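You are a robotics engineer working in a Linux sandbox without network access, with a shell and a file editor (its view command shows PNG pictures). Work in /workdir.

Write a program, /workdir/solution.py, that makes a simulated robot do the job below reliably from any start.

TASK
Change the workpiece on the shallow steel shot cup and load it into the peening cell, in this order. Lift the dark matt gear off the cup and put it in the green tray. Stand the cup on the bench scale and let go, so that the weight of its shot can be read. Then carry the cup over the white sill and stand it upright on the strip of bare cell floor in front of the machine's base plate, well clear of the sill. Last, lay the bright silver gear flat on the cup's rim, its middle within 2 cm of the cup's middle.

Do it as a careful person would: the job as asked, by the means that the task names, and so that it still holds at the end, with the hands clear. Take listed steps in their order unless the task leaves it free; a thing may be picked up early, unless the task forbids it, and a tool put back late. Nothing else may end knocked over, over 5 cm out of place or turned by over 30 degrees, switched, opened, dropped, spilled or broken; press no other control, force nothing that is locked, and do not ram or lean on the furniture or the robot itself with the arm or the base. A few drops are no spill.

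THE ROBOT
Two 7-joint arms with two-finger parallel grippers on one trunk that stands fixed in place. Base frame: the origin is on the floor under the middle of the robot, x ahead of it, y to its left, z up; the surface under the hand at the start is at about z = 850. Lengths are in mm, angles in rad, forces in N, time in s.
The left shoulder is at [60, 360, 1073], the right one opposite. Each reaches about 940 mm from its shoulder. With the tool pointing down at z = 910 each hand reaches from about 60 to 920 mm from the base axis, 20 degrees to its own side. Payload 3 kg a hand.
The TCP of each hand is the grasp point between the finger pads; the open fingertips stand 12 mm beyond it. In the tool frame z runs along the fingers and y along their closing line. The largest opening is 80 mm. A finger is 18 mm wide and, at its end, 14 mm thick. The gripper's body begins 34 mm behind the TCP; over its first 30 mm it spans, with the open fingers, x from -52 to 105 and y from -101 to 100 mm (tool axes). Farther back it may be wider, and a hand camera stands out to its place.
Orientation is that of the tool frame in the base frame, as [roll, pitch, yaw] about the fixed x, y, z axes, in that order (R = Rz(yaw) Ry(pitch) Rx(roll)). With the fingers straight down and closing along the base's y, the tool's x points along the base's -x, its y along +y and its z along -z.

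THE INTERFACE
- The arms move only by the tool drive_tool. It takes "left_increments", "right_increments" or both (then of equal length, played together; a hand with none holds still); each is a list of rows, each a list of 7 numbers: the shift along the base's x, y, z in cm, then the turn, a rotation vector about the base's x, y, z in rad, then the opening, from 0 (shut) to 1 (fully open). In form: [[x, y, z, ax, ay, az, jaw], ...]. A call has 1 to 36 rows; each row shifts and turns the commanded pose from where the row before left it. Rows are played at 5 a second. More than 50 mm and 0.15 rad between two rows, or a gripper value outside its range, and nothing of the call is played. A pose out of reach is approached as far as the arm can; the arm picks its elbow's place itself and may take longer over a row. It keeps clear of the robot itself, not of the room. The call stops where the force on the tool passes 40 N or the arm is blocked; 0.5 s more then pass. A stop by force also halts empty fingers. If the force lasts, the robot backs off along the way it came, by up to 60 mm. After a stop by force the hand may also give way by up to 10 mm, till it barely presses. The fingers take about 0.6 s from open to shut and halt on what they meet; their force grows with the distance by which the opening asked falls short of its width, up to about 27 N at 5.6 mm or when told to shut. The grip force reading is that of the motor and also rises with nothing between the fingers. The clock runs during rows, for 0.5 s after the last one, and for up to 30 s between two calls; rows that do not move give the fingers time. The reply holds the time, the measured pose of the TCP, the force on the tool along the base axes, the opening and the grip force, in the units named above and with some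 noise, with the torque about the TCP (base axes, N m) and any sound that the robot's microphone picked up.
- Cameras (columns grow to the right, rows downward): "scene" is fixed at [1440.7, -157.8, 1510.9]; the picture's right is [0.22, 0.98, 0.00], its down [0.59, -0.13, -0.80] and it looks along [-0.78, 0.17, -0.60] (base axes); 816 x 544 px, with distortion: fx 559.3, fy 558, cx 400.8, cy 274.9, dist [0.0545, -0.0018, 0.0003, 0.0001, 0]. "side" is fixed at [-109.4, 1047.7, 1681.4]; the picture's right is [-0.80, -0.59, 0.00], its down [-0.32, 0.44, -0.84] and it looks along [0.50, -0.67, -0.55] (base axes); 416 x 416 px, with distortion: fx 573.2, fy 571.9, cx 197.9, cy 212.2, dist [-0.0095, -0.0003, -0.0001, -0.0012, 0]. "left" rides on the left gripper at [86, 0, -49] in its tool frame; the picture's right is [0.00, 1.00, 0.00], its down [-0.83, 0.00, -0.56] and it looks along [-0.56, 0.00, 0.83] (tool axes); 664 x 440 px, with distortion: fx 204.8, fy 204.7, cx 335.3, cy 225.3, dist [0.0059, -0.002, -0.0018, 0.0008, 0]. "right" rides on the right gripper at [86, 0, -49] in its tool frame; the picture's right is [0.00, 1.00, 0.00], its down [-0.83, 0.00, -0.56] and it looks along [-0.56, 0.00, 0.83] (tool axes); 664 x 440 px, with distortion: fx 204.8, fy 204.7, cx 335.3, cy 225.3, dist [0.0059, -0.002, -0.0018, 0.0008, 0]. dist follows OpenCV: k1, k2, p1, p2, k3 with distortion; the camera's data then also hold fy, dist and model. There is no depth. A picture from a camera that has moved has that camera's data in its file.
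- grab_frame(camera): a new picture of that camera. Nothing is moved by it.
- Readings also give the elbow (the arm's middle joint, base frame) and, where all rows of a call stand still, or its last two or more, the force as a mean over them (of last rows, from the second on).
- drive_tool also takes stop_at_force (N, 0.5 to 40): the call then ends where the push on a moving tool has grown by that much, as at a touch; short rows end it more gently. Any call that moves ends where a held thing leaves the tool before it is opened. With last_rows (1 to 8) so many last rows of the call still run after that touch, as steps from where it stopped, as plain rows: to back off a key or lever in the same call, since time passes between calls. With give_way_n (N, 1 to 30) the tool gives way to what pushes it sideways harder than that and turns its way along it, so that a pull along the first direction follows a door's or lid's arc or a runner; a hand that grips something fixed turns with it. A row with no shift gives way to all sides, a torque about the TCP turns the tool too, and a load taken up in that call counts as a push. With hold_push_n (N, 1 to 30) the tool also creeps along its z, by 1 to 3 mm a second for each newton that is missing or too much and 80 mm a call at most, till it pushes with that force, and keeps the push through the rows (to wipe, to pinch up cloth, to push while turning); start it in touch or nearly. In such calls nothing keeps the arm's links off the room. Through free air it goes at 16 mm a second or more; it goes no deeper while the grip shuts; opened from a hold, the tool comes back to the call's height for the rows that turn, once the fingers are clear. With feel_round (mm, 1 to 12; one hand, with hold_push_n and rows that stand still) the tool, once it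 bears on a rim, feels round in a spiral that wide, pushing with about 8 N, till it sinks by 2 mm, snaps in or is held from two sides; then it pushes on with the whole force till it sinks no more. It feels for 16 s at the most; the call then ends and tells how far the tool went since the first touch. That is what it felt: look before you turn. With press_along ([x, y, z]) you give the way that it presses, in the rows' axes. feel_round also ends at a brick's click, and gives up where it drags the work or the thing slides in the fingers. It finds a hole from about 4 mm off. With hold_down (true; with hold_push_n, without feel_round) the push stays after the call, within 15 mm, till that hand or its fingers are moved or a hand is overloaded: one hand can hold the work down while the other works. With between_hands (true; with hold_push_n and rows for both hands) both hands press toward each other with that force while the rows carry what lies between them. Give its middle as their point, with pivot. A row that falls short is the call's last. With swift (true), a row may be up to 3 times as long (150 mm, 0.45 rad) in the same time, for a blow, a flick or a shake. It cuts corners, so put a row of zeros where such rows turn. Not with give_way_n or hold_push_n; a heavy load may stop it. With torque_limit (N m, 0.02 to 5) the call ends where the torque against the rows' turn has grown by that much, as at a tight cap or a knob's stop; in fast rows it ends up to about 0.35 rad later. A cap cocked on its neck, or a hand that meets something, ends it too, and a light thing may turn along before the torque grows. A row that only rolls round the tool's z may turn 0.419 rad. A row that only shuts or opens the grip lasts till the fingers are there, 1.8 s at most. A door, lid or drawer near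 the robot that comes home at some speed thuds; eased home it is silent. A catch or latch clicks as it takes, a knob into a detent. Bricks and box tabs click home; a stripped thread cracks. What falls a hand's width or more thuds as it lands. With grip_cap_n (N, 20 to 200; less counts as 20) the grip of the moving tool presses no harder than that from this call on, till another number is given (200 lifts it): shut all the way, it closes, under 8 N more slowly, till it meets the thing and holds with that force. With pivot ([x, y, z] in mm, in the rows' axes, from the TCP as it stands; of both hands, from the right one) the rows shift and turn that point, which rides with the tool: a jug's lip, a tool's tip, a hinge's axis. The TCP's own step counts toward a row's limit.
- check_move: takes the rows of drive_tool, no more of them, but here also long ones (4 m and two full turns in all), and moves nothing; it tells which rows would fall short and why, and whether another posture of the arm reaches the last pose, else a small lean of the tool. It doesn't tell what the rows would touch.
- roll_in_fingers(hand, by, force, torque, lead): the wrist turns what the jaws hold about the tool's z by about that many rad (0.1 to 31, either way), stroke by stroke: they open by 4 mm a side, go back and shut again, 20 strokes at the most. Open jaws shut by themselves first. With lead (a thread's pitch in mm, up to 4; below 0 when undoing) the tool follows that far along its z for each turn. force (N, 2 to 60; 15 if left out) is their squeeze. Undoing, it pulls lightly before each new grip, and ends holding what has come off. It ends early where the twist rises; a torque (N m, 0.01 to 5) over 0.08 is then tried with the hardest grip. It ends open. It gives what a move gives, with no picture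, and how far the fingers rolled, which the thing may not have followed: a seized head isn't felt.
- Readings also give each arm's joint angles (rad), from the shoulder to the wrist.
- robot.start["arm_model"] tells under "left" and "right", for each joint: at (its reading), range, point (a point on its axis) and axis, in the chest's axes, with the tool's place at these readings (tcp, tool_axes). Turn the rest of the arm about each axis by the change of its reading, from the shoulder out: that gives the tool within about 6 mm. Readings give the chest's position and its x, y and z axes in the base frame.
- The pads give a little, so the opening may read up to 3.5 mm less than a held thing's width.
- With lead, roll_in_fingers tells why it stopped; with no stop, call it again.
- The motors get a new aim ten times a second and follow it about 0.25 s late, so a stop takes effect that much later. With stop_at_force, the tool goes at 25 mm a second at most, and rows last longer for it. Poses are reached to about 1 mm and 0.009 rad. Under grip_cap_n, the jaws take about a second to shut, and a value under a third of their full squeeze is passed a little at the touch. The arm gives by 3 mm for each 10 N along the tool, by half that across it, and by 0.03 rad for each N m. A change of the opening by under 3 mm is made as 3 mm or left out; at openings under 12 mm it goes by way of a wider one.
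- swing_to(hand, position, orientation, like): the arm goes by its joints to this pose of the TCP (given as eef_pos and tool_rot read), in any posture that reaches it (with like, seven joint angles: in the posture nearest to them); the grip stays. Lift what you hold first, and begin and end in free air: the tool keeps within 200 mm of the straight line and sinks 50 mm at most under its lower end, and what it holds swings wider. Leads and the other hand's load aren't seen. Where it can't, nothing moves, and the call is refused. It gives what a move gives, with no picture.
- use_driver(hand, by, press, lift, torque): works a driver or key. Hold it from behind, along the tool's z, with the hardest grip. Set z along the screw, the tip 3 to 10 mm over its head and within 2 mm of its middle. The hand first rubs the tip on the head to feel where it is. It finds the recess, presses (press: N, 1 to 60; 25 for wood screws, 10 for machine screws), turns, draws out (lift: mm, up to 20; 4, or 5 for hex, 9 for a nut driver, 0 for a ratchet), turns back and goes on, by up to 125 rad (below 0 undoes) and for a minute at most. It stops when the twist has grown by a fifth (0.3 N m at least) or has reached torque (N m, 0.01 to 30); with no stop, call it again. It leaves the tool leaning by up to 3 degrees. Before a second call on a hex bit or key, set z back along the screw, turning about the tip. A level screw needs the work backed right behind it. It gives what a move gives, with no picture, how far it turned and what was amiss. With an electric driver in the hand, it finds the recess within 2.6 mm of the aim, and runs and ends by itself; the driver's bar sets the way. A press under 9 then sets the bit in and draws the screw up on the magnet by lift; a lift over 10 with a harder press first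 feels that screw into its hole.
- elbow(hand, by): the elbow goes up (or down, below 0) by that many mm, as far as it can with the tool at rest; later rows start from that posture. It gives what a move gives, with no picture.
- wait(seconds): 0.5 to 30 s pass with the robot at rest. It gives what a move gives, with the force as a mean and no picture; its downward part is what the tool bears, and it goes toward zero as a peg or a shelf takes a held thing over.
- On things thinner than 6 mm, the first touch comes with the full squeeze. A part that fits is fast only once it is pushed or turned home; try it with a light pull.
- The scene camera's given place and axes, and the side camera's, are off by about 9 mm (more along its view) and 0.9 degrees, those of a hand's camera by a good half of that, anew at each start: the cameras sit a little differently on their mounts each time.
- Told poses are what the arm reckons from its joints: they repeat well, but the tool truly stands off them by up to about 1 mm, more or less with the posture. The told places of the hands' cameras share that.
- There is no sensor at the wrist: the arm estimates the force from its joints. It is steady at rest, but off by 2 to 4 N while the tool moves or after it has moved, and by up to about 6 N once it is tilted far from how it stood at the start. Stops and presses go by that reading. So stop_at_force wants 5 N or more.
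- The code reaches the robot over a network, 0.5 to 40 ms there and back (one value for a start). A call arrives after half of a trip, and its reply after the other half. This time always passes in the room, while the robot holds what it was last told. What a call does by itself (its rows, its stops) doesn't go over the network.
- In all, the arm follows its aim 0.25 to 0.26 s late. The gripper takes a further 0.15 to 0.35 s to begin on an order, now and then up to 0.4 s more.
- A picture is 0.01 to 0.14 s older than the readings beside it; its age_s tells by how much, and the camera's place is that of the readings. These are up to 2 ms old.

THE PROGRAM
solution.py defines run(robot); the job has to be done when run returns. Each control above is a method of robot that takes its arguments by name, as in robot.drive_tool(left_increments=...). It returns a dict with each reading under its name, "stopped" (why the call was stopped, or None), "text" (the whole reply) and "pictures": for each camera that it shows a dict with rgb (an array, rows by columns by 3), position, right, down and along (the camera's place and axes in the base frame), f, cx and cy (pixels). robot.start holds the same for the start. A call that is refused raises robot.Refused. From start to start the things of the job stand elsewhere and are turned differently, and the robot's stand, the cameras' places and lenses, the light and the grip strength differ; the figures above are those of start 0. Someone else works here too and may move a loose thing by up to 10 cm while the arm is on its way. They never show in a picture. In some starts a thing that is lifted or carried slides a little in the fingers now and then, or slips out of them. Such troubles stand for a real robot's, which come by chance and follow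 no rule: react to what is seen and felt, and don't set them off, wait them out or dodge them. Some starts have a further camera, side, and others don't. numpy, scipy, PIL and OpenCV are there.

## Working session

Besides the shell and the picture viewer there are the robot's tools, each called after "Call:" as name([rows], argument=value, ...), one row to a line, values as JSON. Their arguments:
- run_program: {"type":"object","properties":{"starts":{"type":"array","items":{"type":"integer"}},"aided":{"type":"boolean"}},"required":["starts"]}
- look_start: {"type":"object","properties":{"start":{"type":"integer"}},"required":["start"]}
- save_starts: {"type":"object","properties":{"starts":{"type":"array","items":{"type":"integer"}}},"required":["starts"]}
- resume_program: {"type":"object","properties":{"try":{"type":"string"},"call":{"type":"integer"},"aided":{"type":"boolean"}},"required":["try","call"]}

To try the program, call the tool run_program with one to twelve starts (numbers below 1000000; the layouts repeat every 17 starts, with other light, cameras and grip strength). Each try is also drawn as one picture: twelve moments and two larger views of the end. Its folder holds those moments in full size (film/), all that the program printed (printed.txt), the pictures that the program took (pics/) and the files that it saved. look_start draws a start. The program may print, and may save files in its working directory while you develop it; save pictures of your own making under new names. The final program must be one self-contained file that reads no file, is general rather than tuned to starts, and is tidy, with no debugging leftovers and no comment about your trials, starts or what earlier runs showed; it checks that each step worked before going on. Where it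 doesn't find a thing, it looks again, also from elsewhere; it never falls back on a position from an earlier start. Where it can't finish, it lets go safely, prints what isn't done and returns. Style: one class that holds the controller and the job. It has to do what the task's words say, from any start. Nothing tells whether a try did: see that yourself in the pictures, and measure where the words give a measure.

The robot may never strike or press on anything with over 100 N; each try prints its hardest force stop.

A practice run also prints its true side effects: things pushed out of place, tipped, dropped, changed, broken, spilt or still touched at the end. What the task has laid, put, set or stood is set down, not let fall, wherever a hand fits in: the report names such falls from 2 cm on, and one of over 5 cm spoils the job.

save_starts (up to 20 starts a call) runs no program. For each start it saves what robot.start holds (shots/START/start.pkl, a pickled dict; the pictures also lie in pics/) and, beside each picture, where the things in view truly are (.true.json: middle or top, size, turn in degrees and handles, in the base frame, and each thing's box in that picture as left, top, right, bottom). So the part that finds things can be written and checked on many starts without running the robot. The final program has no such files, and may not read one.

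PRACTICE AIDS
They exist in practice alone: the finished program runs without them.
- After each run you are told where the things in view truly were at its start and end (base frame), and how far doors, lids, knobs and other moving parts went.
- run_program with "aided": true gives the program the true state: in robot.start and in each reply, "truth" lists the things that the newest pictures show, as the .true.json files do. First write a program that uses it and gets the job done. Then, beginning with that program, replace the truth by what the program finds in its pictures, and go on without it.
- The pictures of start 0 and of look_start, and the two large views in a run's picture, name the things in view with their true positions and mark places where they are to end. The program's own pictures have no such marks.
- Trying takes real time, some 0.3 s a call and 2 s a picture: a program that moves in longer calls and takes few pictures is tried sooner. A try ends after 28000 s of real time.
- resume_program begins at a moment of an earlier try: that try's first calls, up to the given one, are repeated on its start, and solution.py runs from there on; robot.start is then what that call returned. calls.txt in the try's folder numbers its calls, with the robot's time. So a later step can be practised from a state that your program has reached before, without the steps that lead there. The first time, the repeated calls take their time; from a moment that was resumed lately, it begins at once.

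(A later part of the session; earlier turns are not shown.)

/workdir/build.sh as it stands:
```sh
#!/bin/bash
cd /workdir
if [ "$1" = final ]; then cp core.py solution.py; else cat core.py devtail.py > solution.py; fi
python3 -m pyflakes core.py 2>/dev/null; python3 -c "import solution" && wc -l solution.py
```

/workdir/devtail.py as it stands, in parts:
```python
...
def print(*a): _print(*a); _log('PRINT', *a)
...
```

Call:
run_program(starts=[108,109,110,111,112,113,114,115,116,117,118,119])

```text
start 108: the program ran to its end; ended at 166 s after 108 calls; force stops 0; side effects: none; picture: runs/011_start108/film.png
truly, at the start (base frame, mm): matt gear middle [450.0, 156.0, 869.0], turned -90.0 degrees; finished parts tray top [494.0, 52.0, 853.0], turned -5.0 degrees; shot cup middle [450.0, 156.0, 857.0], turned -90.0 degrees; bench scale middle [355.0, 327.0, 859.0], turned -83.0 degrees; cell floor top [828.0, 380.0, 850.0], turned -90.0 degrees; bright gear middle [332.0, -165.0, 855.0], turned -60.0 degrees; finished parts tray middle [494.0, 52.0, 861.0], turned -5.0 degrees; nail brush middle [550.0, 516.0, 867.0], turned -10.0 degrees; bearing ring middle [537.0, 382.0, 860.0], turned -90.0 degrees; bearing ring middle [538.0, 305.0, 860.0], turned -81.0 degrees; raw parts tray middle [565.0, 296.0, 861.0], turned -90.0 degrees; bearing ring middle [538.0, 233.0, 860.0], turned -72.0 degrees; bench scale tare button middle [277.0, 262.0, 869.0], slid to -0.0 (shut 0.0, open 2.0); test disc middle [603.0, -286.0, 856.0], turned -105.0 degrees; test disc middle [567.0, -335.0, 856.0], turned -93.0 degrees; pressure knob middle [555.0, 850.0, 993.0], turned to 240.0 degrees (shut 0.0, open 320.0)
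truly, at the end (base frame, mm): matt gear middle [496.0, 51.0, 859.0], turned -87.0 degrees; finished parts tray top [494.0, 52.0, 853.0], turned -5.0 degrees; shot cup middle [810.0, 360.0, 857.0], turned -138.0 degrees; bench scale middle [355.0, 327.0, 859.0], turned -83.0 degrees; cell floor top [828.0, 380.0, 850.0], turned -90.0 degrees; bright gear middle [810.0, 357.0, 869.0], turned -31.0 degrees; pressure knob middle [555.0, 850.0, 993.0], turned to 240.0 degrees (shut 0.0, open 320.0); nail brush middle [550.0, 516.0, 867.0], turned -10.0 degrees; rubber stamp middle [580.0, -750.0, 889.0], turned -82.0 degrees; reject tray middle [580.0, -600.0, 865.0], turned -90.0 degrees; matt ring middle [590.0, -565.0, 860.0], turned -90.0 degrees; air valve lever middle [555.0, 937.0, 977.0], turned to 90.0 degrees (shut 0.0, open 90.0); test disc middle [567.0, -433.0, 856.0], turned -69.0 degrees
truly, parts that move: bench scale tare button slides from 0 (shut) to 2 (open) mm: -0 at the start, -0 to -0 on the way, -0 at the end; pressure knob turns from 0 (shut) to 320 (open) degrees: 240 at the start, 240 to 240 on the way, 240 at the end; start button slides from 0 (shut) to 4 (open) mm: -0 at the start, -0 to -0 on the way, -0 at the end; stop button slides from 0 (shut) to 4 (open) mm: -0 at the start, -0 to -0 on the way, -0 at the end; near chamber shell slides from 44 (shut) to 0 (open) mm: 0 at the start, 0 to 0 on the way, 0 at the end; spindle chuck turns from 0 (shut) to 360 (open) degrees: 0 at the start, 0 to 0 on the way, 0 at the end; far chamber shell slides from 44 (shut) to 0 (open) mm: 0 at the start, 0 to 0 on the way, 0 at the end; air valve lever turns from 0 (shut) to 90 (open) degrees: 90 at the start, 90 to 90 on the way, 90 at the end
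The job is done.

start 109: the program ran to its end; ended at 164 s after 110 calls; force stops 0; side effects: none; picture: runs/011_start109/film.png
truly, at the start (base frame, mm): matt gear middle [450.0, -44.0, 869.0], turned -90.0 degrees; finished parts tray top [536.0, -396.0, 853.0], turned -124.0 degrees; shot cup middle [450.0, -44.0, 857.0], turned -90.0 degrees; bench scale middle [369.0, 189.0, 859.0], turned 173.0 degrees; cell floor top [828.0, 80.0, 850.0], turned -90.0 degrees; bright gear middle [461.0, -185.0, 855.0], turned -54.0 degrees; finished parts tray middle [536.0, -396.0, 861.0], turned -124.0 degrees; raw parts tray middle [565.0, 96.0, 861.0], turned -90.0 degrees; bearing ring middle [538.0, 105.0, 860.0], turned -81.0 degrees; bearing ring middle [537.0, 182.0, 860.0], turned -90.0 degrees; bearing ring middle [538.0, 33.0, 860.0], turned -72.0 degrees; nail brush middle [550.0, 316.0, 867.0], turned -10.0 degrees; test disc middle [603.0, -586.0, 856.0], turned -105.0 degrees; near chamber shell middle [1009.0, 205.0, 937.0], slid to 0.0 (shut 44.0, open 0.0); test disc middle [567.0, -635.0, 856.0], turned -93.0 degrees
truly, at the end (base frame, mm): matt gear middle [537.0, -397.0, 859.0], turned -31.0 degrees; finished parts tray top [536.0, -396.0, 853.0], turned -124.0 degrees; shot cup middle [810.0, -191.0, 857.0], turned -89.0 degrees; bench scale middle [369.0, 189.0, 859.0], turned 173.0 degrees; cell floor top [828.0, 80.0, 850.0], turned -90.0 degrees; bright gear middle [810.0, -192.0, 869.0], turned -58.0 degrees; pressure gauge needle middle [520.0, 548.0, 960.0], turned to 162.0 degrees (shut 0.0, open 270.0); air valve lever middle [555.0, 637.0, 977.0], turned to 90.0 degrees (shut 0.0, open 90.0); pressure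 knob middle [555.0, 550.0, 993.0], turned to 240.0 degrees (shut 0.0, open 320.0); test disc middle [567.0, -635.0, 856.0], turned -93.0 degrees; test disc middle [567.0, -733.0, 856.0], turned -69.0 degrees; test disc tray middle [585.0, -660.0, 859.0], turned -90.0 degrees; test disc middle [603.0, -684.0, 856.0], turned -81.0 degrees; test disc middle [603.0, -586.0, 856.0], turned -105.0 degrees
truly, parts that move: near chamber shell slides from 44 (shut) to 0 (open) mm: 0 at the start, 0 to 0 on the way, 0 at the end; bench scale tare button slides from 0 (shut) to 2 (open) mm: -0 at the start, -0 to -0 on the way, -0 at the end; pressure knob turns from 0 (shut) to 320 (open) degrees: 240 at the start, 240 to 240 on the way, 240 at the end; air valve lever turns from 0 (shut) to 90 (open) degrees: 90 at the start, 90 to 90 on the way, 90 at the end; pressure gauge needle turns from 0 (shut) to 270 (open) degrees: 162 at the start, 162 to 162 on the way, 162 at the end; start button slides from 0 (shut) to 4 (open) mm: -0 at the start, -0 to -0 on the way, -0 at the end; main switch turns from 0 (shut) to 90 (open) degrees: 90 at the start, 90 to 90 on the way, 90 at the end; spindle chuck turns from 0 (shut) to 360 (open) degrees: 0 at the start, 0 to 0 on the way, 0 at the end
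The job is done.

start 110: the program ran to its end; ended at 173 s after 111 calls; force stops 0; side effects: none; picture: runs/011_start110/film.png
truly, at the start (base frame, mm): matt gear middle [450.0, -100.0, 869.0], turned -90.0 degrees; finished parts tray top [536.0, -379.0, 853.0], turned 95.0 degrees; shot cup middle [450.0, -100.0, 857.0], turned -90.0 degrees; bench scale middle [356.0, 183.0, 859.0], turned 103.0 degrees; cell floor top [828.0, 30.0, 850.0], turned -90.0 degrees; bright gear middle [326.0, -316.0, 855.0], turned 1.0 degrees; bearing ring middle [537.0, 126.0, 860.0], turned -90.0 degrees; nail brush middle [550.0, 260.0, 867.0], turned -10.0 degrees; bearing ring middle [538.0, 49.0, 860.0], turned -81.0 degrees; raw parts tray middle [565.0, 40.0, 861.0], turned -90.0 degrees; finished parts tray middle [536.0, -379.0, 861.0], turned 95.0 degrees; bench scale tare button middle [428.0, 256.0, 869.0], slid to -0.0 (shut 0.0, open 2.0); bearing ring middle [538.0, -23.0, 860.0], turned -72.0 degrees; pressure knob middle [555.0, 500.0, 993.0], turned to 240.0 degrees (shut 0.0, open 320.0); test disc middle [603.0, -636.0, 856.0], turned -105.0 degrees; test disc middle [567.0, -685.0, 856.0], turned -93.0 degrees
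truly, at the end (base frame, mm): matt gear middle [535.0, -379.0, 859.0], turned -143.0 degrees; finished parts tray top [536.0, -379.0, 853.0], turned 95.0 degrees; shot cup middle [802.0, -222.0, 857.0], turned 76.0 degrees; bench scale middle [356.0, 183.0, 859.0], turned 103.0 degrees; cell floor top [828.0, 30.0, 850.0], turned -90.0 degrees; bright gear middle [801.0, -223.0, 869.0], turned 141.0 degrees; air valve lever middle [555.0, 587.0, 977.0], turned to 90.0 degrees (shut 0.0, open 90.0); pressure knob middle [555.0, 500.0, 993.0], turned to 240.0 degrees (shut 0.0, open 320.0); test disc middle [567.0, -685.0, 856.0], turned -93.0 degrees; test disc tray middle [585.0, -710.0, 859.0], turned -90.0 degrees; test disc middle [567.0, -783.0, 856.0], turned -69.0 degrees; test disc middle [603.0, -636.0, 856.0], turned -105.0 degrees; test disc middle [603.0, -734.0, 856.0], turned -81.0 degrees
truly, parts that move: bench scale tare button slides from 0 (shut) to 2 (open) mm: -0 at the start, -0 to -0 on the way, -0 at the end; pressure knob turns from 0 (shut) to 320 (open) degrees: 240 at the start, 240 to 240 on the way, 240 at the end; air valve lever turns from 0 (shut) to 90 (open) degrees: 90 at the start, 90 to 90 on the way, 90 at the end; pressure gauge needle turns from 0 (shut) to 270 (open) degrees: 162 at the start, 162 to 162 on the way, 162 at the end; start button slides from 0 (shut) to 4 (open) mm: -0 at the start, -0 to -0 on the way, -0 at the end; main switch turns from 0 (shut) to 90 (open) degrees: 90 at the start, 90 to 90 on the way, 90 at the end; stop button slides from 0 (shut) to 4 (open) mm: -0 at the start, -0 to -0 on the way, -0 at the end; spindle chuck turns from 0 (shut) to 360 (open) degrees: 0 at the start, 0 to 0 on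 the way, 0 at the end
The job is done.

start 111: the program ran to its end; ended at 168 s after 109 calls; force stops 0; side effects: none; picture: runs/011_start111/film.png
truly, at the start (base frame, mm): matt gear middle [436.0, -40.0, 869.0], turned -90.0 degrees; finished parts tray top [380.0, -338.0, 853.0], turned -85.0 degrees; shot cup middle [436.0, -40.0, 857.0], turned -90.0 degrees; bench scale middle [386.0, 130.0, 859.0], turned 0.0 degrees; cell floor top [878.0, 30.0, 850.0], turned -90.0 degrees; bright gear middle [336.0, -55.0, 855.0], turned -18.0 degrees; bearing ring middle [523.0, 186.0, 860.0], turned -90.0 degrees; bearing ring middle [524.0, 109.0, 860.0], turned -81.0 degrees; raw parts tray middle [551.0, 100.0, 861.0], turned -90.0 degrees; bench scale tare button middle [441.0, 44.0, 869.0], slid to -0.0 (shut 0.0, open 2.0); bearing ring middle [524.0, 37.0, 860.0], turned -72.0 degrees; nail brush middle [536.0, 320.0, 867.0], turned -10.0 degrees; finished parts tray middle [380.0, -338.0, 861.0], turned -85.0 degrees; pressure knob middle [605.0, 500.0, 993.0], turned to 240.0 degrees (shut 0.0, open 320.0); test disc middle [653.0, -636.0, 856.0], turned -105.0 degrees
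truly, at the end (base frame, mm): matt gear middle [381.0, -339.0, 859.0], turned -116.0 degrees; finished parts tray top [380.0, -338.0, 853.0], turned -85.0 degrees; shot cup middle [868.0, -236.0, 857.0], turned 9.0 degrees; bench scale middle [386.0, 130.0, 859.0], turned 0.0 degrees; cell floor top [878.0, 30.0, 850.0], turned -90.0 degrees; bright gear middle [868.0, -237.0, 869.0], turned -5.0 degrees; air valve lever middle [605.0, 587.0, 977.0], turned to 90.0 degrees (shut 0.0, open 90.0); pressure knob middle [605.0, 500.0, 993.0], turned to 240.0 degrees (shut 0.0, open 320.0); finished parts tray middle [380.0, -338.0, 861.0], turned -85.0 degrees; test disc middle [617.0, -685.0, 856.0], turned -93.0 degrees
truly, parts that move: bench scale tare button slides from 0 (shut) to 2 (open) mm: -0 at the start, -0 to -0 on the way, -0 at the end; pressure knob turns from 0 (shut) to 320 (open) degrees: 240 at the start, 240 to 240 on the way, 240 at the end; air valve lever turns from 0 (shut) to 90 (open) degrees: 90 at the start, 90 to 90 on the way, 90 at the end; spindle chuck turns from 0 (shut) to 360 (open) degrees: 0 at the start, 0 to 0 on the way, 0 at the end; start button slides from 0 (shut) to 4 (open) mm: -0 at the start, -0 to -0 on the way, -0 at the end; main switch turns from 0 (shut) to 90 (open) degrees: 90 at the start, 90 to 90 on the way, 90 at the end; near chamber shell slides from 44 (shut) to 0 (open) mm: 0 at the start, 0 to 0 on the way, 0 at the end
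The job is done.

start 112: the program ran to its end; ended at 166 s after 110 calls; force stops 0; side effects: none; picture: runs/011_start112/film.png
truly, at the start (base frame, mm): matt gear middle [450.0, -82.0, 869.0], turned -90.0 degrees; finished parts tray top [406.0, -342.0, 853.0], turned -93.0 degrees; shot cup middle [450.0, -82.0, 857.0], turned -90.0 degrees; bench scale middle [363.0, 158.0, 859.0], turned 158.0 degrees; cell floor top [828.0, 30.0, 850.0], turned -90.0 degrees; bright gear middle [282.0, -78.0, 855.0], turned 77.0 degrees; bearing ring middle [537.0, 144.0, 860.0], turned -90.0 degrees; raw parts tray middle [565.0, 58.0, 861.0], turned -90.0 degrees; bearing ring middle [538.0, 67.0, 860.0], turned -81.0 degrees; nail brush middle [550.0, 278.0, 867.0], turned -10.0 degrees; bearing ring middle [538.0, -5.0, 860.0], turned -72.0 degrees; finished parts tray middle [406.0, -342.0, 861.0], turned -93.0 degrees; near chamber shell middle [1009.0, 155.0, 937.0], slid to 0.0 (shut 44.0, open 0.0); pressure knob middle [555.0, 500.0, 993.0], turned to 240.0 degrees (shut 0.0, open 320.0); bench scale tare button middle [344.0, 258.0, 869.0], slid to -0.0 (shut 0.0, open 2.0); test disc middle [603.0, -636.0, 856.0], turned -105.0 degrees
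truly, at the end (base frame, mm): matt gear middle [405.0, -343.0, 859.0], turned -131.0 degrees; finished parts tray top [406.0, -342.0, 853.0], turned -93.0 degrees; shot cup middle [815.0, -237.0, 857.0], turned 39.0 degrees; bench scale middle [363.0, 158.0, 859.0], turned 158.0 degrees; cell floor top [828.0, 30.0, 850.0], turned -90.0 degrees; bright gear middle [816.0, -237.0, 869.0], turned 69.0 degrees; air valve lever middle [555.0, 587.0, 977.0], turned to 90.0 degrees (shut 0.0, open 90.0); pressure knob middle [555.0, 500.0, 993.0], turned to 240.0 degrees (shut 0.0, open 320.0); test disc middle [567.0, -685.0, 856.0], turned -93.0 degrees; test disc tray middle [585.0, -710.0, 859.0], turned -90.0 degrees; test disc middle [567.0, -783.0, 856.0], turned -69.0 degrees; test disc middle [603.0, -636.0, 856.0], turned -105.0 degrees; test disc middle [603.0, -734.0, 856.0], turned -81.0 degrees; finished parts tray middle [406.0, -342.0, 861.0], turned -93.0 degrees
truly, parts that move: near chamber shell slides from 44 (shut) to 0 (open) mm: 0 at the start, 0 to 0 on the way, 0 at the end; pressure knob turns from 0 (shut) to 320 (open) degrees: 240 at the start, 240 to 240 on the way, 240 at the end; bench scale tare button slides from 0 (shut) to 2 (open) mm: -0 at the start, -0 to -0 on the way, -0 at the end; air valve lever turns from 0 (shut) to 90 (open) degrees: 90 at the start, 90 to 90 on the way, 90 at the end; start button slides from 0 (shut) to 4 (open) mm: -0 at the start, -0 to -0 on the way, -0 at the end; spindle chuck turns from 0 (shut) to 360 (open) degrees: 0 at the start, 0 to 0 on the way, 0 at the end; main switch turns from 0 (shut) to 90 (open) degrees: 90 at the start, 90 to 90 on the way, 90 at the end
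The job is done.

start 113: the program ran to its end; ended at 166 s after 109 calls; force stops 0; side effects: none; picture: runs/011_start113/film.png
truly, at the start (base frame, mm): matt gear middle [450.0, -245.0, 869.0], turned -90.0 degrees; finished parts tray top [521.0, -526.0, 853.0], turned 167.0 degrees; shot cup middle [450.0, -245.0, 857.0], turned -90.0 degrees; bench scale middle [375.0, -30.0, 859.0], turned -174.0 degrees; cell floor top [828.0, -20.0, 850.0], turned -90.0 degrees; bright gear middle [328.0, -361.0, 855.0], turned 113.0 degrees; bench scale tare button middle [311.0, 49.0, 869.0], slid to -0.0 (shut 0.0, open 2.0); finished parts tray middle [521.0, -526.0, 861.0], turned 167.0 degrees; bearing ring middle [537.0, -19.0, 860.0], turned -90.0 degrees; bearing ring middle [538.0, -96.0, 860.0], turned -81.0 degrees; bearing ring middle [538.0, -168.0, 860.0], turned -72.0 degrees; test disc middle [603.0, -686.0, 856.0], turned -105.0 degrees; raw parts tray middle [565.0, -105.0, 861.0], turned -90.0 degrees; nail brush middle [550.0, 115.0, 867.0], turned -10.0 degrees; test disc middle [567.0, -735.0, 856.0], turned -93.0 degrees; test disc tray middle [585.0, -760.0, 859.0], turned -90.0 degrees
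truly, at the end (base frame, mm): matt gear middle [523.0, -527.0, 859.0], turned -24.0 degrees; finished parts tray top [521.0, -526.0, 853.0], turned 167.0 degrees; shot cup middle [809.0, -261.0, 857.0], turned 3.0 degrees; bench scale middle [375.0, -30.0, 859.0], turned -174.0 degrees; cell floor top [828.0, -20.0, 850.0], turned -90.0 degrees; bright gear middle [810.0, -262.0, 869.0], turned -114.0 degrees; air valve lever middle [555.0, 537.0, 977.0], turned to 90.0 degrees (shut 0.0, open 90.0); pressure knob middle [555.0, 450.0, 993.0], turned to 240.0 degrees (shut 0.0, open 320.0); finished parts tray middle [521.0, -526.0, 861.0], turned 167.0 degrees; test disc middle [567.0, -735.0, 856.0], turned -93.0 degrees; test disc middle [603.0, -686.0, 856.0], turned -105.0 degrees; test disc tray middle [585.0, -760.0, 859.0], turned -90.0 degrees; test disc middle [567.0, -833.0, 856.0], turned -69.0 degrees; test disc middle [603.0, -784.0, 856.0], turned -81.0 degrees
truly, parts that move: bench scale tare button slides from 0 (shut) to 2 (open) mm: -0 at the start, -0 to -0 on the way, -0 at the end; pressure knob turns from 0 (shut) to 320 (open) degrees: 240 at the start, 240 to 240 on the way, 240 at the end; air valve lever turns from 0 (shut) to 90 (open) degrees: 90 at the start, 90 to 90 on the way, 90 at the end; start button slides from 0 (shut) to 4 (open) mm: -0 at the start, -0 to -0 on the way, -0 at the end; main switch turns from 0 (shut) to 90 (open) degrees: 90 at the start, 90 to 90 on the way, 90 at the end; stop button slides from 0 (shut) to 4 (open) mm: -0 at the start, -0 to -0 on the way, -0 at the end; time dial turns from 0 (shut) to 135 (open) degrees: 45 at the start, 45 to 45 on the way, 45 at the end; spindle chuck turns from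 0 (shut) to 360 (open) degrees: 0 at the start, 0 to 0 on the way, 0 at the end
The job is done.

start 114: the program ran to its end; ended at 180 s after 120 calls; force stops 0; side effects: none; picture: runs/011_start114/film.png
truly, at the start (base frame, mm): matt gear middle [439.0, -40.0, 869.0], turned -90.0 degrees; finished parts tray top [493.0, -219.0, 853.0], turned -119.0 degrees; shot cup middle [439.0, -40.0, 857.0], turned -90.0 degrees; bench scale middle [389.0, 130.0, 859.0], turned 0.0 degrees; cell floor top [878.0, 30.0, 850.0], turned -90.0 degrees; bright gear middle [358.0, -26.0, 855.0], turned -53.0 degrees; bearing ring middle [526.0, 186.0, 860.0], turned -90.0 degrees; finished parts tray middle [493.0, -219.0, 861.0], turned -119.0 degrees; nail brush middle [539.0, 320.0, 867.0], turned -10.0 degrees; bearing ring middle [527.0, 109.0, 860.0], turned -81.0 degrees; raw parts tray middle [554.0, 100.0, 861.0], turned -90.0 degrees; bearing ring middle [527.0, 37.0, 860.0], turned -72.0 degrees; bench scale tare button middle [444.0, 44.0, 869.0], slid to -0.0 (shut 0.0, open 2.0); pressure knob middle [605.0, 500.0, 993.0], turned to 240.0 degrees (shut 0.0, open 320.0); pressure gauge needle middle [570.0, 498.0, 960.0], turned to 162.0 degrees (shut 0.0, open 270.0); air valve lever middle [605.0, 587.0, 977.0], turned to 90.0 degrees (shut 0.0, open 90.0)
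truly, at the end (base frame, mm): matt gear middle [496.0, -220.0, 859.0], turned -38.0 degrees; finished parts tray top [493.0, -219.0, 853.0], turned -119.0 degrees; shot cup middle [861.0, -234.0, 857.0], turned 17.0 degrees; bench scale middle [389.0, 130.0, 859.0], turned 0.0 degrees; cell floor top [878.0, 30.0, 850.0], turned -90.0 degrees; bright gear middle [862.0, -234.0, 869.0], turned 0.0 degrees; air valve lever middle [605.0, 587.0, 977.0], turned to 90.0 degrees (shut 0.0, open 90.0); pressure knob middle [605.0, 500.0, 993.0], turned to 240.0 degrees (shut 0.0, open 320.0); test disc middle [617.0, -685.0, 856.0], turned -93.0 degrees
truly, parts that move: bench scale tare button slides from 0 (shut) to 2 (open) mm: -0 at the start, -0 to -0 on the way, -0 at the end; pressure knob turns from 0 (shut) to 320 (open) degrees: 240 at the start, 240 to 240 on the way, 240 at the end; pressure gauge needle turns from 0 (shut) to 270 (open) degrees: 162 at the start, 162 to 162 on the way, 162 at the end; air valve lever turns from 0 (shut) to 90 (open) degrees: 90 at the start, 90 to 90 on the way, 90 at the end; spindle chuck turns from 0 (shut) to 360 (open) degrees: 0 at the start, 0 to 0 on the way, 0 at the end; near chamber shell slides from 44 (shut) to 0 (open) mm: 0 at the start, 0 to 0 on the way, 0 at the end; start button slides from 0 (shut) to 4 (open) mm: -0 at the start, -0 to -0 on the way, -0 at the end; main switch turns from 0 (shut) to 90 (open) degrees: 90 at the start, 90 to 90 on the way, 90 at the end
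Trying again: the bright gear slipped out of the fingers.
The job is done.

start 115: the program ran to its end; ended at 183 s after 123 calls; force stops 1, the hardest at 40 N; side effects: none; picture: runs/011_start115/film.png
truly, at the start (base frame, mm): matt gear middle [450.0, -96.0, 869.0], turned -90.0 degrees; finished parts tray top [453.0, -272.0, 853.0], turned -121.0 degrees; shot cup middle [450.0, -96.0, 857.0], turned -90.0 degrees; bench scale middle [347.0, 285.0, 859.0], turned -40.0 degrees; cell floor top [828.0, -120.0, 850.0], turned -90.0 degrees; bright gear middle [293.0, -118.0, 855.0], turned 172.0 degrees; finished parts tray middle [453.0, -272.0, 861.0], turned -121.0 degrees; pressure knob middle [555.0, 350.0, 993.0], turned to 240.0 degrees (shut 0.0, open 320.0); bearing ring middle [537.0, 130.0, 860.0], turned -90.0 degrees; nail brush middle [550.0, 264.0, 867.0], turned -10.0 degrees; raw parts tray middle [565.0, 44.0, 861.0], turned -90.0 degrees; bearing ring middle [538.0, 53.0, 860.0], turned -81.0 degrees; bearing ring middle [538.0, -19.0, 860.0], turned -72.0 degrees; air valve lever middle [555.0, 437.0, 977.0], turned to 90.0 degrees (shut 0.0, open 90.0); bench scale tare button middle [333.0, 184.0, 869.0], slid to -0.0 (shut 0.0, open 2.0); near chamber shell middle [1009.0, 5.0, 937.0], slid to 0.0 (shut 44.0, open 0.0)
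truly, at the end (base frame, mm): matt gear middle [452.0, -273.0, 859.0], turned -36.0 degrees; finished parts tray top [453.0, -272.0, 853.0], turned -121.0 degrees; shot cup middle [808.0, -360.0, 857.0], turned -84.0 degrees; bench scale middle [347.0, 285.0, 859.0], turned -40.0 degrees; cell floor top [828.0, -120.0, 850.0], turned -90.0 degrees; bright gear middle [808.0, -361.0, 869.0], turned 172.0 degrees; air valve lever middle [555.0, 437.0, 977.0], turned to 90.0 degrees (shut 0.0, open 90.0); pressure knob middle [555.0, 350.0, 993.0], turned to 240.0 degrees (shut 0.0, open 320.0); test disc middle [567.0, -835.0, 856.0], turned -93.0 degrees; test disc middle [603.0, -786.0, 856.0], turned -105.0 degrees
truly, parts that move: pressure knob turns from 0 (shut) to 320 (open) degrees: 240 at the start, 240 to 240 on the way, 240 at the end; air valve lever turns from 0 (shut) to 90 (open) degrees: 90 at the start, 90 to 90 on the way, 90 at the end; bench scale tare button slides from 0 (shut) to 2 (open) mm: -0 at the start, -0 to -0 on the way, -0 at the end; near chamber shell slides from 44 (shut) to 0 (open) mm: 0 at the start, 0 to 0 on the way, 0 at the end; pressure gauge needle turns from 0 (shut) to 270 (open) degrees: 162 at the start, 162 to 162 on the way, 162 at the end; spindle chuck turns from 0 (shut) to 360 (open) degrees: 0 at the start, 0 to 0 on the way, 0 at the end
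Trying again: the bright gear slipped out of the fingers.
The job is done.

start 116: the program ran to its end; ended at 198 s after 123 calls; force stops 0; side effects: none; picture: runs/011_start116/film.png
truly, at the start (base frame, mm): matt gear middle [500.0, -189.0, 869.0], turned -90.0 degrees; finished parts tray top [611.0, -387.0, 853.0], turned 82.0 degrees; shot cup middle [500.0, -189.0, 857.0], turned -90.0 degrees; bench scale middle [402.0, 146.0, 859.0], turned 156.0 degrees; cell floor top [878.0, -20.0, 850.0], turned -90.0 degrees; bright gear middle [479.0, -462.0, 855.0], turned 121.0 degrees; nail brush middle [600.0, 171.0, 867.0], turned -10.0 degrees; bearing ring middle [587.0, 37.0, 860.0], turned -90.0 degrees; finished parts tray middle [611.0, -387.0, 861.0], turned 82.0 degrees; bearing ring middle [588.0, -40.0, 860.0], turned -81.0 degrees; raw parts tray middle [615.0, -49.0, 861.0], turned -90.0 degrees; bearing ring middle [588.0, -112.0, 860.0], turned -72.0 degrees; pressure knob middle [605.0, 450.0, 993.0], turned to 240.0 degrees (shut 0.0, open 320.0); bench scale tare button middle [387.0, 247.0, 869.0], slid to -0.0 (shut 0.0, open 2.0)
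truly, at the end (base frame, mm): matt gear middle [612.0, -387.0, 859.0], turned -138.0 degrees; finished parts tray top [611.0, -387.0, 853.0], turned 82.0 degrees; shot cup middle [866.0, -293.0, 857.0], turned 48.0 degrees; bench scale middle [402.0, 146.0, 859.0], turned 156.0 degrees; cell floor top [878.0, -20.0, 850.0], turned -90.0 degrees; bright gear middle [866.0, -293.0, 869.0], turned 138.0 degrees; air valve lever middle [605.0, 537.0, 977.0], turned to 90.0 degrees (shut 0.0, open 90.0); pressure gauge needle middle [570.0, 448.0, 960.0], turned to 162.0 degrees (shut 0.0, open 270.0); pressure knob middle [605.0, 450.0, 993.0], turned to 240.0 degrees (shut 0.0, open 320.0); test disc middle [617.0, -735.0, 856.0], turned -93.0 degrees
truly, parts that move: pressure knob turns from 0 (shut) to 320 (open) degrees: 240 at the start, 240 to 240 on the way, 240 at the end; bench scale tare button slides from 0 (shut) to 2 (open) mm: -0 at the start, -0 to -0 on the way, -0 at the end; air valve lever turns from 0 (shut) to 90 (open) degrees: 90 at the start, 90 to 90 on the way, 90 at the end; pressure gauge needle turns from 0 (shut) to 270 (open) degrees: 162 at the start, 162 to 162 on the way, 162 at the end; start button slides from 0 (shut) to 4 (open) mm: -0 at the start, -0 to -0 on the way, -0 at the end; spindle chuck turns from 0 (shut) to 360 (open) degrees: 0 at the start, 0 to 0 on the way, 0 at the end; near chamber shell slides from 44 (shut) to 0 (open) mm: 0 at the start, 0 to 0 on the way, 0 at the end; main switch turns from 0 (shut) to 90 (open) degrees: 90 at the start, 90 to 90 on the way, 90 at the end
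The job is done.

start 117: the program ran to its end; ended at 197 s after 121 calls; force stops 0; side effects: none; picture: runs/011_start117/film.png
truly, at the start (base frame, mm): matt gear middle [550.0, 7.0, 869.0], turned -90.0 degrees; finished parts tray top [621.0, -185.0, 853.0], turned 173.0 degrees; shot cup middle [550.0, 7.0, 857.0], turned -90.0 degrees; bench scale middle [449.0, 224.0, 859.0], turned 156.0 degrees; cell floor top [928.0, 180.0, 850.0], turned -90.0 degrees; bright gear middle [376.0, -201.0, 855.0], turned -83.0 degrees; finished parts tray middle [621.0, -185.0, 861.0], turned 173.0 degrees; bearing ring middle [638.0, 156.0, 860.0], turned -81.0 degrees; bearing ring middle [637.0, 233.0, 860.0], turned -90.0 degrees; raw parts tray middle [665.0, 147.0, 861.0], turned -90.0 degrees; bearing ring middle [638.0, 84.0, 860.0], turned -72.0 degrees; nail brush middle [650.0, 367.0, 867.0], turned -10.0 degrees; bench scale tare button middle [434.0, 325.0, 869.0], slid to -0.0 (shut 0.0, open 2.0); test disc middle [703.0, -486.0, 856.0], turned -105.0 degrees; test disc middle [667.0, -535.0, 856.0], turned -93.0 degrees; test disc tray middle [685.0, -560.0, 859.0], turned -90.0 degrees
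truly, at the end (base frame, mm): matt gear middle [622.0, -188.0, 859.0], turned -93.0 degrees; finished parts tray top [621.0, -185.0, 853.0], turned 173.0 degrees; shot cup middle [906.0, 335.0, 857.0], turned 146.0 degrees; bench scale middle [449.0, 224.0, 859.0], turned 156.0 degrees; cell floor top [928.0, 180.0, 850.0], turned -90.0 degrees; bright gear middle [905.0, 335.0, 869.0], turned -88.0 degrees; pressure knob middle [655.0, 650.0, 993.0], turned to 240.0 degrees (shut 0.0, open 320.0); air valve lever middle [655.0, 737.0, 977.0], turned to 90.0 degrees (shut 0.0, open 90.0); bench scale tare button middle [434.0, 325.0, 869.0], slid to -0.0 (shut 0.0, open 2.0)
truly, parts that move: bench scale tare button slides from 0 (shut) to 2 (open) mm: -0 at the start, -0 to -0 on the way, -0 at the end; pressure knob turns from 0 (shut) to 320 (open) degrees: 240 at the start, 240 to 240 on the way, 240 at the end; air valve lever turns from 0 (shut) to 90 (open) degrees: 90 at the start, 90 to 90 on the way, 90 at the end; pressure gauge needle turns from 0 (shut) to 270 (open) degrees: 162 at the start, 162 to 162 on the way, 162 at the end; start button slides from 0 (shut) to 4 (open) mm: -0 at the start, -0 to -0 on the way, -0 at the end; near chamber shell slides from 44 (shut) to 0 (open) mm: 0 at the start, 0 to 0 on the way, 0 at the end; spindle chuck turns from 0 (shut) to 360 (open) degrees: 0 at the start, 0 to 0 on the way, 0 at the end
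The job is done.

start 118: the program ran to its end; ended at 180 s after 112 calls; force stops 0; side effects: none; picture: runs/011_start118/film.png
truly, at the start (base frame, mm): matt gear middle [500.0, -43.0, 869.0], turned -90.0 degrees; finished parts tray top [539.0, -301.0, 853.0], turned 139.0 degrees; shot cup middle [500.0, -43.0, 857.0], turned -90.0 degrees; bench scale middle [412.0, 348.0, 859.0], turned 154.0 degrees; cell floor top [878.0, -70.0, 850.0], turned -90.0 degrees; bright gear middle [371.0, 67.0, 855.0], turned 145.0 degrees; pressure knob middle [605.0, 400.0, 993.0], turned to 240.0 degrees (shut 0.0, open 320.0); nail brush middle [600.0, 316.0, 867.0], turned -10.0 degrees; air valve lever middle [605.0, 487.0, 977.0], turned to 90.0 degrees (shut 0.0, open 90.0); finished parts tray middle [539.0, -301.0, 861.0], turned 139.0 degrees; bearing ring middle [587.0, 183.0, 860.0], turned -90.0 degrees; bearing ring middle [588.0, 106.0, 860.0], turned -81.0 degrees; raw parts tray middle [615.0, 97.0, 861.0], turned -90.0 degrees; bench scale tare button middle [400.0, 449.0, 869.0], slid to -0.0 (shut 0.0, open 2.0); bearing ring middle [588.0, 34.0, 860.0], turned -72.0 degrees
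truly, at the end (base frame, mm): matt gear middle [537.0, -301.0, 859.0], turned -56.0 degrees; finished parts tray top [539.0, -301.0, 853.0], turned 139.0 degrees; shot cup middle [863.0, -345.0, 857.0], turned -101.0 degrees; bench scale middle [412.0, 348.0, 859.0], turned 154.0 degrees; cell floor top [878.0, -70.0, 850.0], turned -90.0 degrees; bright gear middle [864.0, -347.0, 869.0], turned 144.0 degrees; bench scale tare button middle [400.0, 449.0, 869.0], slid to -0.0 (shut 0.0, open 2.0); air valve lever middle [605.0, 487.0, 977.0], turned to 90.0 degrees (shut 0.0, open 90.0); pressure gauge needle middle [570.0, 398.0, 960.0], turned to 162.0 degrees (shut 0.0, open 270.0); pressure knob middle [605.0, 400.0, 993.0], turned to 240.0 degrees (shut 0.0, open 320.0)
truly, parts that move: pressure knob turns from 0 (shut) to 320 (open) degrees: 240 at the start, 240 to 240 on the way, 240 at the end; air valve lever turns from 0 (shut) to 90 (open) degrees: 90 at the start, 90 to 90 on the way, 90 at the end; bench scale tare button slides from 0 (shut) to 2 (open) mm: -0 at the start, -0 to -0 on the way, -0 at the end; pressure gauge needle turns from 0 (shut) to 270 (open) degrees: 162 at the start, 162 to 162 on the way, 162 at the end; near chamber shell slides from 44 (shut) to 0 (open) mm: 0 at the start, 0 to 0 on the way, 0 at the end
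The job is done.

start 119: the program ran to its end; ended at 208 s after 134 calls; force stops 0; side effects: none; picture: runs/011_start119/film.png
truly, at the start (base frame, mm): matt gear middle [500.0, 39.0, 869.0], turned -90.0 degrees; finished parts tray top [625.0, -164.0, 853.0], turned -84.0 degrees; shot cup middle [500.0, 39.0, 857.0], turned -90.0 degrees; bench scale middle [384.0, 222.0, 859.0], turned -171.0 degrees; cell floor top [878.0, 30.0, 850.0], turned -90.0 degrees; bright gear middle [512.0, -30.0, 855.0], turned -26.0 degrees; finished parts tray middle [625.0, -164.0, 861.0], turned -84.0 degrees; bearing ring middle [587.0, 265.0, 860.0], turned -90.0 degrees; bearing ring middle [588.0, 188.0, 860.0], turned -81.0 degrees; nail brush middle [600.0, 399.0, 867.0], turned -10.0 degrees; raw parts tray middle [615.0, 179.0, 861.0], turned -90.0 degrees; pressure knob middle [605.0, 500.0, 993.0], turned to 240.0 degrees (shut 0.0, open 320.0); pressure gauge needle middle [570.0, 498.0, 960.0], turned to 162.0 degrees (shut 0.0, open 270.0); bearing ring middle [588.0, 116.0, 860.0], turned -72.0 degrees; air valve lever middle [605.0, 587.0, 977.0], turned to 90.0 degrees (shut 0.0, open 90.0); bench scale tare button middle [316.0, 298.0, 869.0], slid to -0.0 (shut 0.0, open 2.0)
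truly, at the end (base frame, mm): matt gear middle [625.0, -167.0, 859.0], turned -151.0 degrees; finished parts tray top [625.0, -164.0, 853.0], turned -84.0 degrees; shot cup middle [864.0, -235.0, 857.0], turned 60.0 degrees; bench scale middle [384.0, 222.0, 859.0], turned -171.0 degrees; cell floor top [878.0, 30.0, 850.0], turned -90.0 degrees; bright gear middle [865.0, -235.0, 869.0], turned -28.0 degrees; air valve lever middle [605.0, 587.0, 977.0], turned to 90.0 degrees (shut 0.0, open 90.0); pressure gauge needle middle [570.0, 498.0, 960.0], turned to 162.0 degrees (shut 0.0, open 270.0); pressure knob middle [605.0, 500.0, 993.0], turned to 240.0 degrees (shut 0.0, open 320.0); test disc middle [617.0, -685.0, 856.0], turned -93.0 degrees; bench scale tare button middle [316.0, 298.0, 869.0], slid to -0.0 (shut 0.0, open 2.0)
truly, parts that move: pressure knob turns from 0 (shut) to 320 (open) degrees: 240 at the start, 240 to 240 on the way, 240 at the end; pressure gauge needle turns from 0 (shut) to 270 (open) degrees: 162 at the start, 162 to 162 on the way, 162 at the end; air valve lever turns from 0 (shut) to 90 (open) degrees: 90 at the start, 90 to 90 on the way, 90 at the end; bench scale tare button slides from 0 (shut) to 2 (open) mm: -0 at the start, -0 to -0 on the way, -0 at the end; spindle chuck turns from 0 (shut) to 360 (open) degrees: 0 at the start, 0 to 0 on the way, 0 at the end; near chamber shell slides from 44 (shut) to 0 (open) mm: 0 at the start, 0 to 0 on the way, 0 at the end
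Trying again: the cup slipped out of the fingers.
The job is done.
```

```bash
cd /workdir && cat runs/011_start115/calls.txt | cut -c1-200 | sed -n 25,130p; cp core.py v/core_v5.py
```

```text
25 34.3 s grab_frame
26 36.2 s drive_tool
27 39.4 s drive_tool
28 40.3 s drive_tool
29 41.9 s drive_tool
30 43.0 s drive_tool
31 44.5 s drive_tool
32 46.5 s drive_tool
33 48.0 s drive_tool
34 48.0 s grab_frame
35 50.1 s drive_tool
36 52.7 s drive_tool
37 53.7 s wait
38 54.8 s drive_tool
39 56.3 s drive_tool
40 57.2 s drive_tool
41 58.7 s drive_tool
42 58.7 s grab_frame
43 60.5 s drive_tool
44 60.5 s grab_frame
45 64.5 s drive_tool
46 64.5 s grab_frame
47 67.8 s drive_tool
48 67.8 s grab_frame
49 69.8 s drive_tool
50 71.3 s drive_tool
51 71.3 s grab_frame
52 73.6 s drive_tool
53 75.2 s drive_tool
54 76.9 s drive_tool
55 78.3 s drive_tool
56 82.2 s drive_tool
57 82.2 s grab_frame
58 83.5 s drive_tool
59 87.0 s drive_tool
60 88.0 s wait
61 88.9 s drive_tool
62 90.4 s drive_tool
63 91.9 s drive_tool
64 91.9 s grab_frame
65 93.9 s drive_tool
66 93.9 s grab_frame
67 97.6 s wait
68 99.3 s drive_tool
69 99.3 s grab_frame
70 100.8 s drive_tool
71 102.1 s drive_tool
72 102.1 s grab_frame
73 104.4 s drive_tool
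74 106.0 s drive_tool
75 107.3 s drive_tool
76 111.4 s drive_tool
77 112.3 s drive_tool
78 115.0 s drive_tool
79 117.3 s drive_tool
80 119.8 s drive_tool
81 122.7 s drive_tool
82 126.6 s drive_tool
83 127.6 s wait
84 128.6 s drive_tool
85 130.1 s drive_tool
86 131.0 s drive_tool
87 131.9 s drive_tool
88 131.9 s grab_frame
89 135.6 s drive_tool
90 135.6 s grab_frame
91 136.8 s drive_tool
92 138.4 s drive_tool
93 138.4 s grab_frame
94 140.5 s drive_tool
95 142.1 s drive_tool
96 143.8 s drive_tool
97 145.6 s drive_tool
98 146.6 s wait
99 147.9 s drive_tool
100 149.3 s drive_tool
101 149.3 s grab_frame
102 150.6 s drive_tool
103 152.1 s drive_tool
104 152.1 s grab_frame
105 154.2 s drive_tool
106 155.8 s drive_tool
107 157.6 s drive_tool
108 159.1 s drive_tool
109 160.1 s drive_tool
110 163.4 s drive_tool
111 165.5 s drive_tool
112 165.5 s grab_frame
113 167.0 s drive_tool
114 167.0 s grab_frame
115 169.1 s drive_tool
116 172.7 s drive_tool
117 173.7 s wait
118 174.8 s drive_tool
119 176.3 s drive_tool
120 177.2 s drive_tool
121 178.1 s drive_tool
122 178.1 s grab_frame
123 183.4 s drive_tool
```

View /workdir/runs/011_start115/film.png

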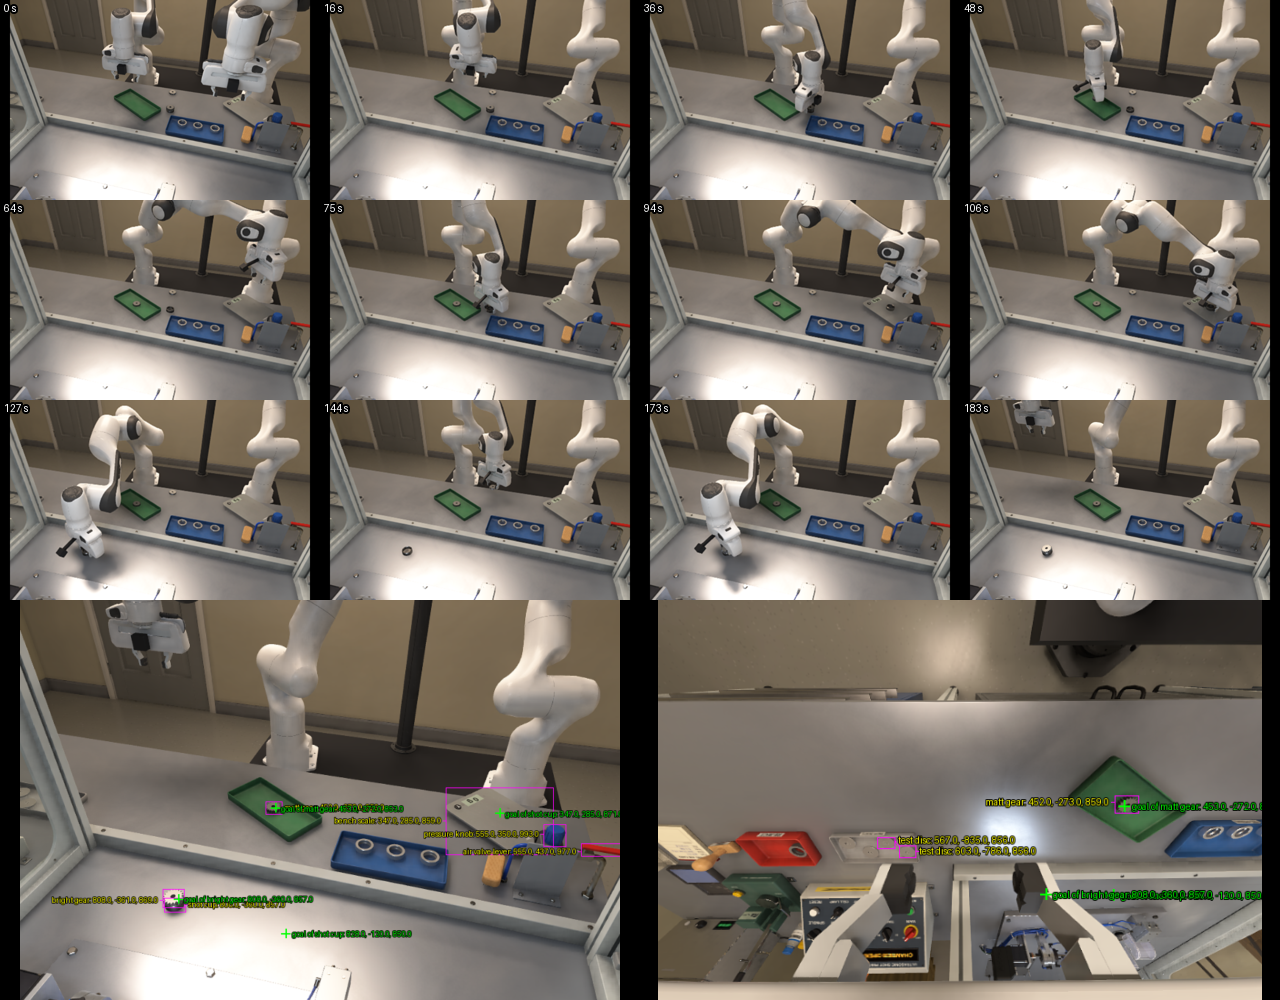

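```bash
cd /workdir && cat > solution.py <<'E'
def run(robot):
    s = robot.start
    print(s["stopped"], s["clock"], s["right_eef_pos"], s["right_ft_force"])
E
sed -n 20,25p runs/011_start115/calls.txt; head -3 runs/011_start115/calls.txt; ls runs/011_start115/film
```

```text
20 28.5 s grab_frame
21 31.0 s drive_tool
22 31.0 s grab_frame
23 33.0 s drive_tool
24 34.3 s drive_tool
25 34.3 s grab_frame
1 1.8 s drive_tool
2 1.8 s grab_frame
3 1.8 s grab_frame
00_0s.png
01_16s.png
02_36s.png
03_48s.png
04_64s.png
05_75s.png
06_94s.png
07_106s.png
08_127s.png
09_144s.png
10_173s.png
11_183s.png
```

Call:
resume_program(try="011_start115", call=82)

```text
start 115: the program ran to its end; ended at 127 s after 0 calls; force stops 1, the hardest at 40 N; side effects: shot cup is still touched; picture: runs/012_start115/film.png
truly, at the start (base frame, mm): matt gear middle [450.0, -96.0, 869.0], turned -90.0 degrees; finished parts tray top [453.0, -272.0, 853.0], turned -121.0 degrees; shot cup middle [450.0, -96.0, 857.0], turned -90.0 degrees; bench scale middle [347.0, 285.0, 859.0], turned -40.0 degrees; cell floor top [828.0, -120.0, 850.0], turned -90.0 degrees; bright gear middle [293.0, -118.0, 855.0], turned 172.0 degrees; finished parts tray middle [453.0, -272.0, 861.0], turned -121.0 degrees; pressure knob middle [555.0, 350.0, 993.0], turned to 240.0 degrees (shut 0.0, open 320.0); bearing ring middle [537.0, 130.0, 860.0], turned -90.0 degrees; nail brush middle [550.0, 264.0, 867.0], turned -10.0 degrees; raw parts tray middle [565.0, 44.0, 861.0], turned -90.0 degrees; bearing ring middle [538.0, 53.0, 860.0], turned -81.0 degrees; bearing ring middle [538.0, -19.0, 860.0], turned -72.0 degrees; air valve lever middle [555.0, 437.0, 977.0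], turned to 90.0 degrees (shut 0.0, open 90.0); bench scale tare button middle [333.0, 184.0, 869.0], slid to -0.0 (shut 0.0, open 2.0); near chamber shell middle [1009.0, 5.0, 937.0], slid to 0.0 (shut 44.0, open 0.0)
truly, at the end (base frame, mm): matt gear middle [452.0, -273.0, 859.0], turned -36.0 degrees; finished parts tray top [453.0, -272.0, 853.0], turned -121.0 degrees; shot cup middle [809.0, -360.0, 857.0], turned -84.0 degrees; bench scale middle [347.0, 285.0, 859.0], turned -40.0 degrees; cell floor top [828.0, -120.0, 850.0], turned -90.0 degrees; bright gear middle [293.0, -118.0, 855.0], turned 172.0 degrees; spindle chuck middle [1097.0, -282.0, 943.0], turned to 0.0 degrees (shut 0.0, open 360.0); finished parts tray middle [453.0, -272.0, 861.0], turned -121.0 degrees; air valve lever middle [555.0, 437.0, 977.0], turned to 90.0 degrees (shut 0.0, open 90.0); pressure knob middle [555.0, 350.0, 993.0], turned to 240.0 degrees (shut 0.0, open 320.0); near chamber shell middle [1009.0, 5.0, 937.0], slid to 0.0 (shut 44.0, open 0.0); bearing ring middle [538.0, -19.0, 860.0], turned -72.0 degrees
truly, parts that move: pressure knob turns from 0 (shut) to 320 (open) degrees: 240 at the start, 240 to 240 on the way, 240 at the end; air valve lever turns from 0 (shut) to 90 (open) degrees: 90 at the start, 90 to 90 on the way, 90 at the end; bench scale tare button slides from 0 (shut) to 2 (open) mm: -0 at the start, -0 to -0 on the way, -0 at the end; near chamber shell slides from 44 (shut) to 0 (open) mm: 0 at the start, 0 to 0 on the way, 0 at the end; spindle chuck turns from 0 (shut) to 360 (open) degrees: 0 at the start, 0 to 0 on the way, 0 at the end
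stopped in row 17 (right hand): the force on the tool changed by as much as was asked; the commanded pose now lies on the row's line, as far along as the tool got 126.6 [810.2, -361.3, 864.0] [0.7, 2.7, 0.7]
```

Call:
resume_program(try="011_start115", call=27)

```text
start 115: the program ran to its end; ended at 39 s after 0 calls; force stops 0; side effects: none; picture: runs/013_start115/film.png
truly, at the start (base frame, mm): matt gear middle [450.0, -96.0, 869.0], turned -90.0 degrees; finished parts tray top [453.0, -272.0, 853.0], turned -121.0 degrees; shot cup middle [450.0, -96.0, 857.0], turned -90.0 degrees; bench scale middle [347.0, 285.0, 859.0], turned -40.0 degrees; cell floor top [828.0, -120.0, 850.0], turned -90.0 degrees; bright gear middle [293.0, -118.0, 855.0], turned 172.0 degrees; finished parts tray middle [453.0, -272.0, 861.0], turned -121.0 degrees; pressure knob middle [555.0, 350.0, 993.0], turned to 240.0 degrees (shut 0.0, open 320.0); bearing ring middle [537.0, 130.0, 860.0], turned -90.0 degrees; nail brush middle [550.0, 264.0, 867.0], turned -10.0 degrees; raw parts tray middle [565.0, 44.0, 861.0], turned -90.0 degrees; bearing ring middle [538.0, 53.0, 860.0], turned -81.0 degrees; bearing ring middle [538.0, -19.0, 860.0], turned -72.0 degrees; air valve lever middle [555.0, 437.0, 977.0], turned to 90.0 degrees (shut 0.0, open 90.0); bench scale tare button middle [333.0, 184.0, 869.0], slid to -0.0 (shut 0.0, open 2.0); near chamber shell middle [1009.0, 5.0, 937.0], slid to 0.0 (shut 44.0, open 0.0)
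truly, at the end (base frame, mm): matt gear middle [450.0, -96.0, 869.0], turned -90.0 degrees; finished parts tray top [453.0, -272.0, 853.0], turned -121.0 degrees; shot cup middle [450.0, -96.0, 857.0], turned -90.0 degrees; bench scale middle [347.0, 285.0, 859.0], turned -40.0 degrees; cell floor top [828.0, -120.0, 850.0], turned -90.0 degrees; bright gear middle [293.0, -118.0, 855.0], turned 172.0 degrees; bearing ring middle [538.0, -19.0, 860.0], turned -72.0 degrees; bearing ring middle [538.0, 53.0, 860.0], turned -81.0 degrees; finished parts tray middle [453.0, -272.0, 861.0], turned -121.0 degrees; raw parts tray middle [565.0, 44.0, 861.0], turned -90.0 degrees; bearing ring middle [537.0, 130.0, 860.0], turned -90.0 degrees; bench scale tare button middle [333.0, 184.0, 869.0], slid to -0.0 (shut 0.0, open 2.0); air valve lever middle [555.0, 437.0, 977.0], turned to 90.0 degrees (shut 0.0, open 90.0); nail brush middle [550.0, 264.0, 867.0], turned -10.0 degrees; pressure knob middle [555.0, 350.0, 993.0], turned to 240.0 degrees (shut 0.0, open 320.0)
truly, parts that move: pressure knob turns from 0 (shut) to 320 (open) degrees: 240 at the start, 240 to 240 on the way, 240 at the end; air valve lever turns from 0 (shut) to 90 (open) degrees: 90 at the start, 90 to 90 on the way, 90 at the end; bench scale tare button slides from 0 (shut) to 2 (open) mm: -0 at the start, -0 to -0 on the way, -0 at the end; near chamber shell slides from 44 (shut) to 0 (open) mm: 0 at the start, 0 to 0 on the way, 0 at the end
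stopped in row 13 (right hand): the force on the tool changed by as much as was asked; the commanded pose now lies on the row's line, as far along as the tool got 39.4 [450.4, -97.3, 862.2] [-0.7, -0.2, 2.1]
```

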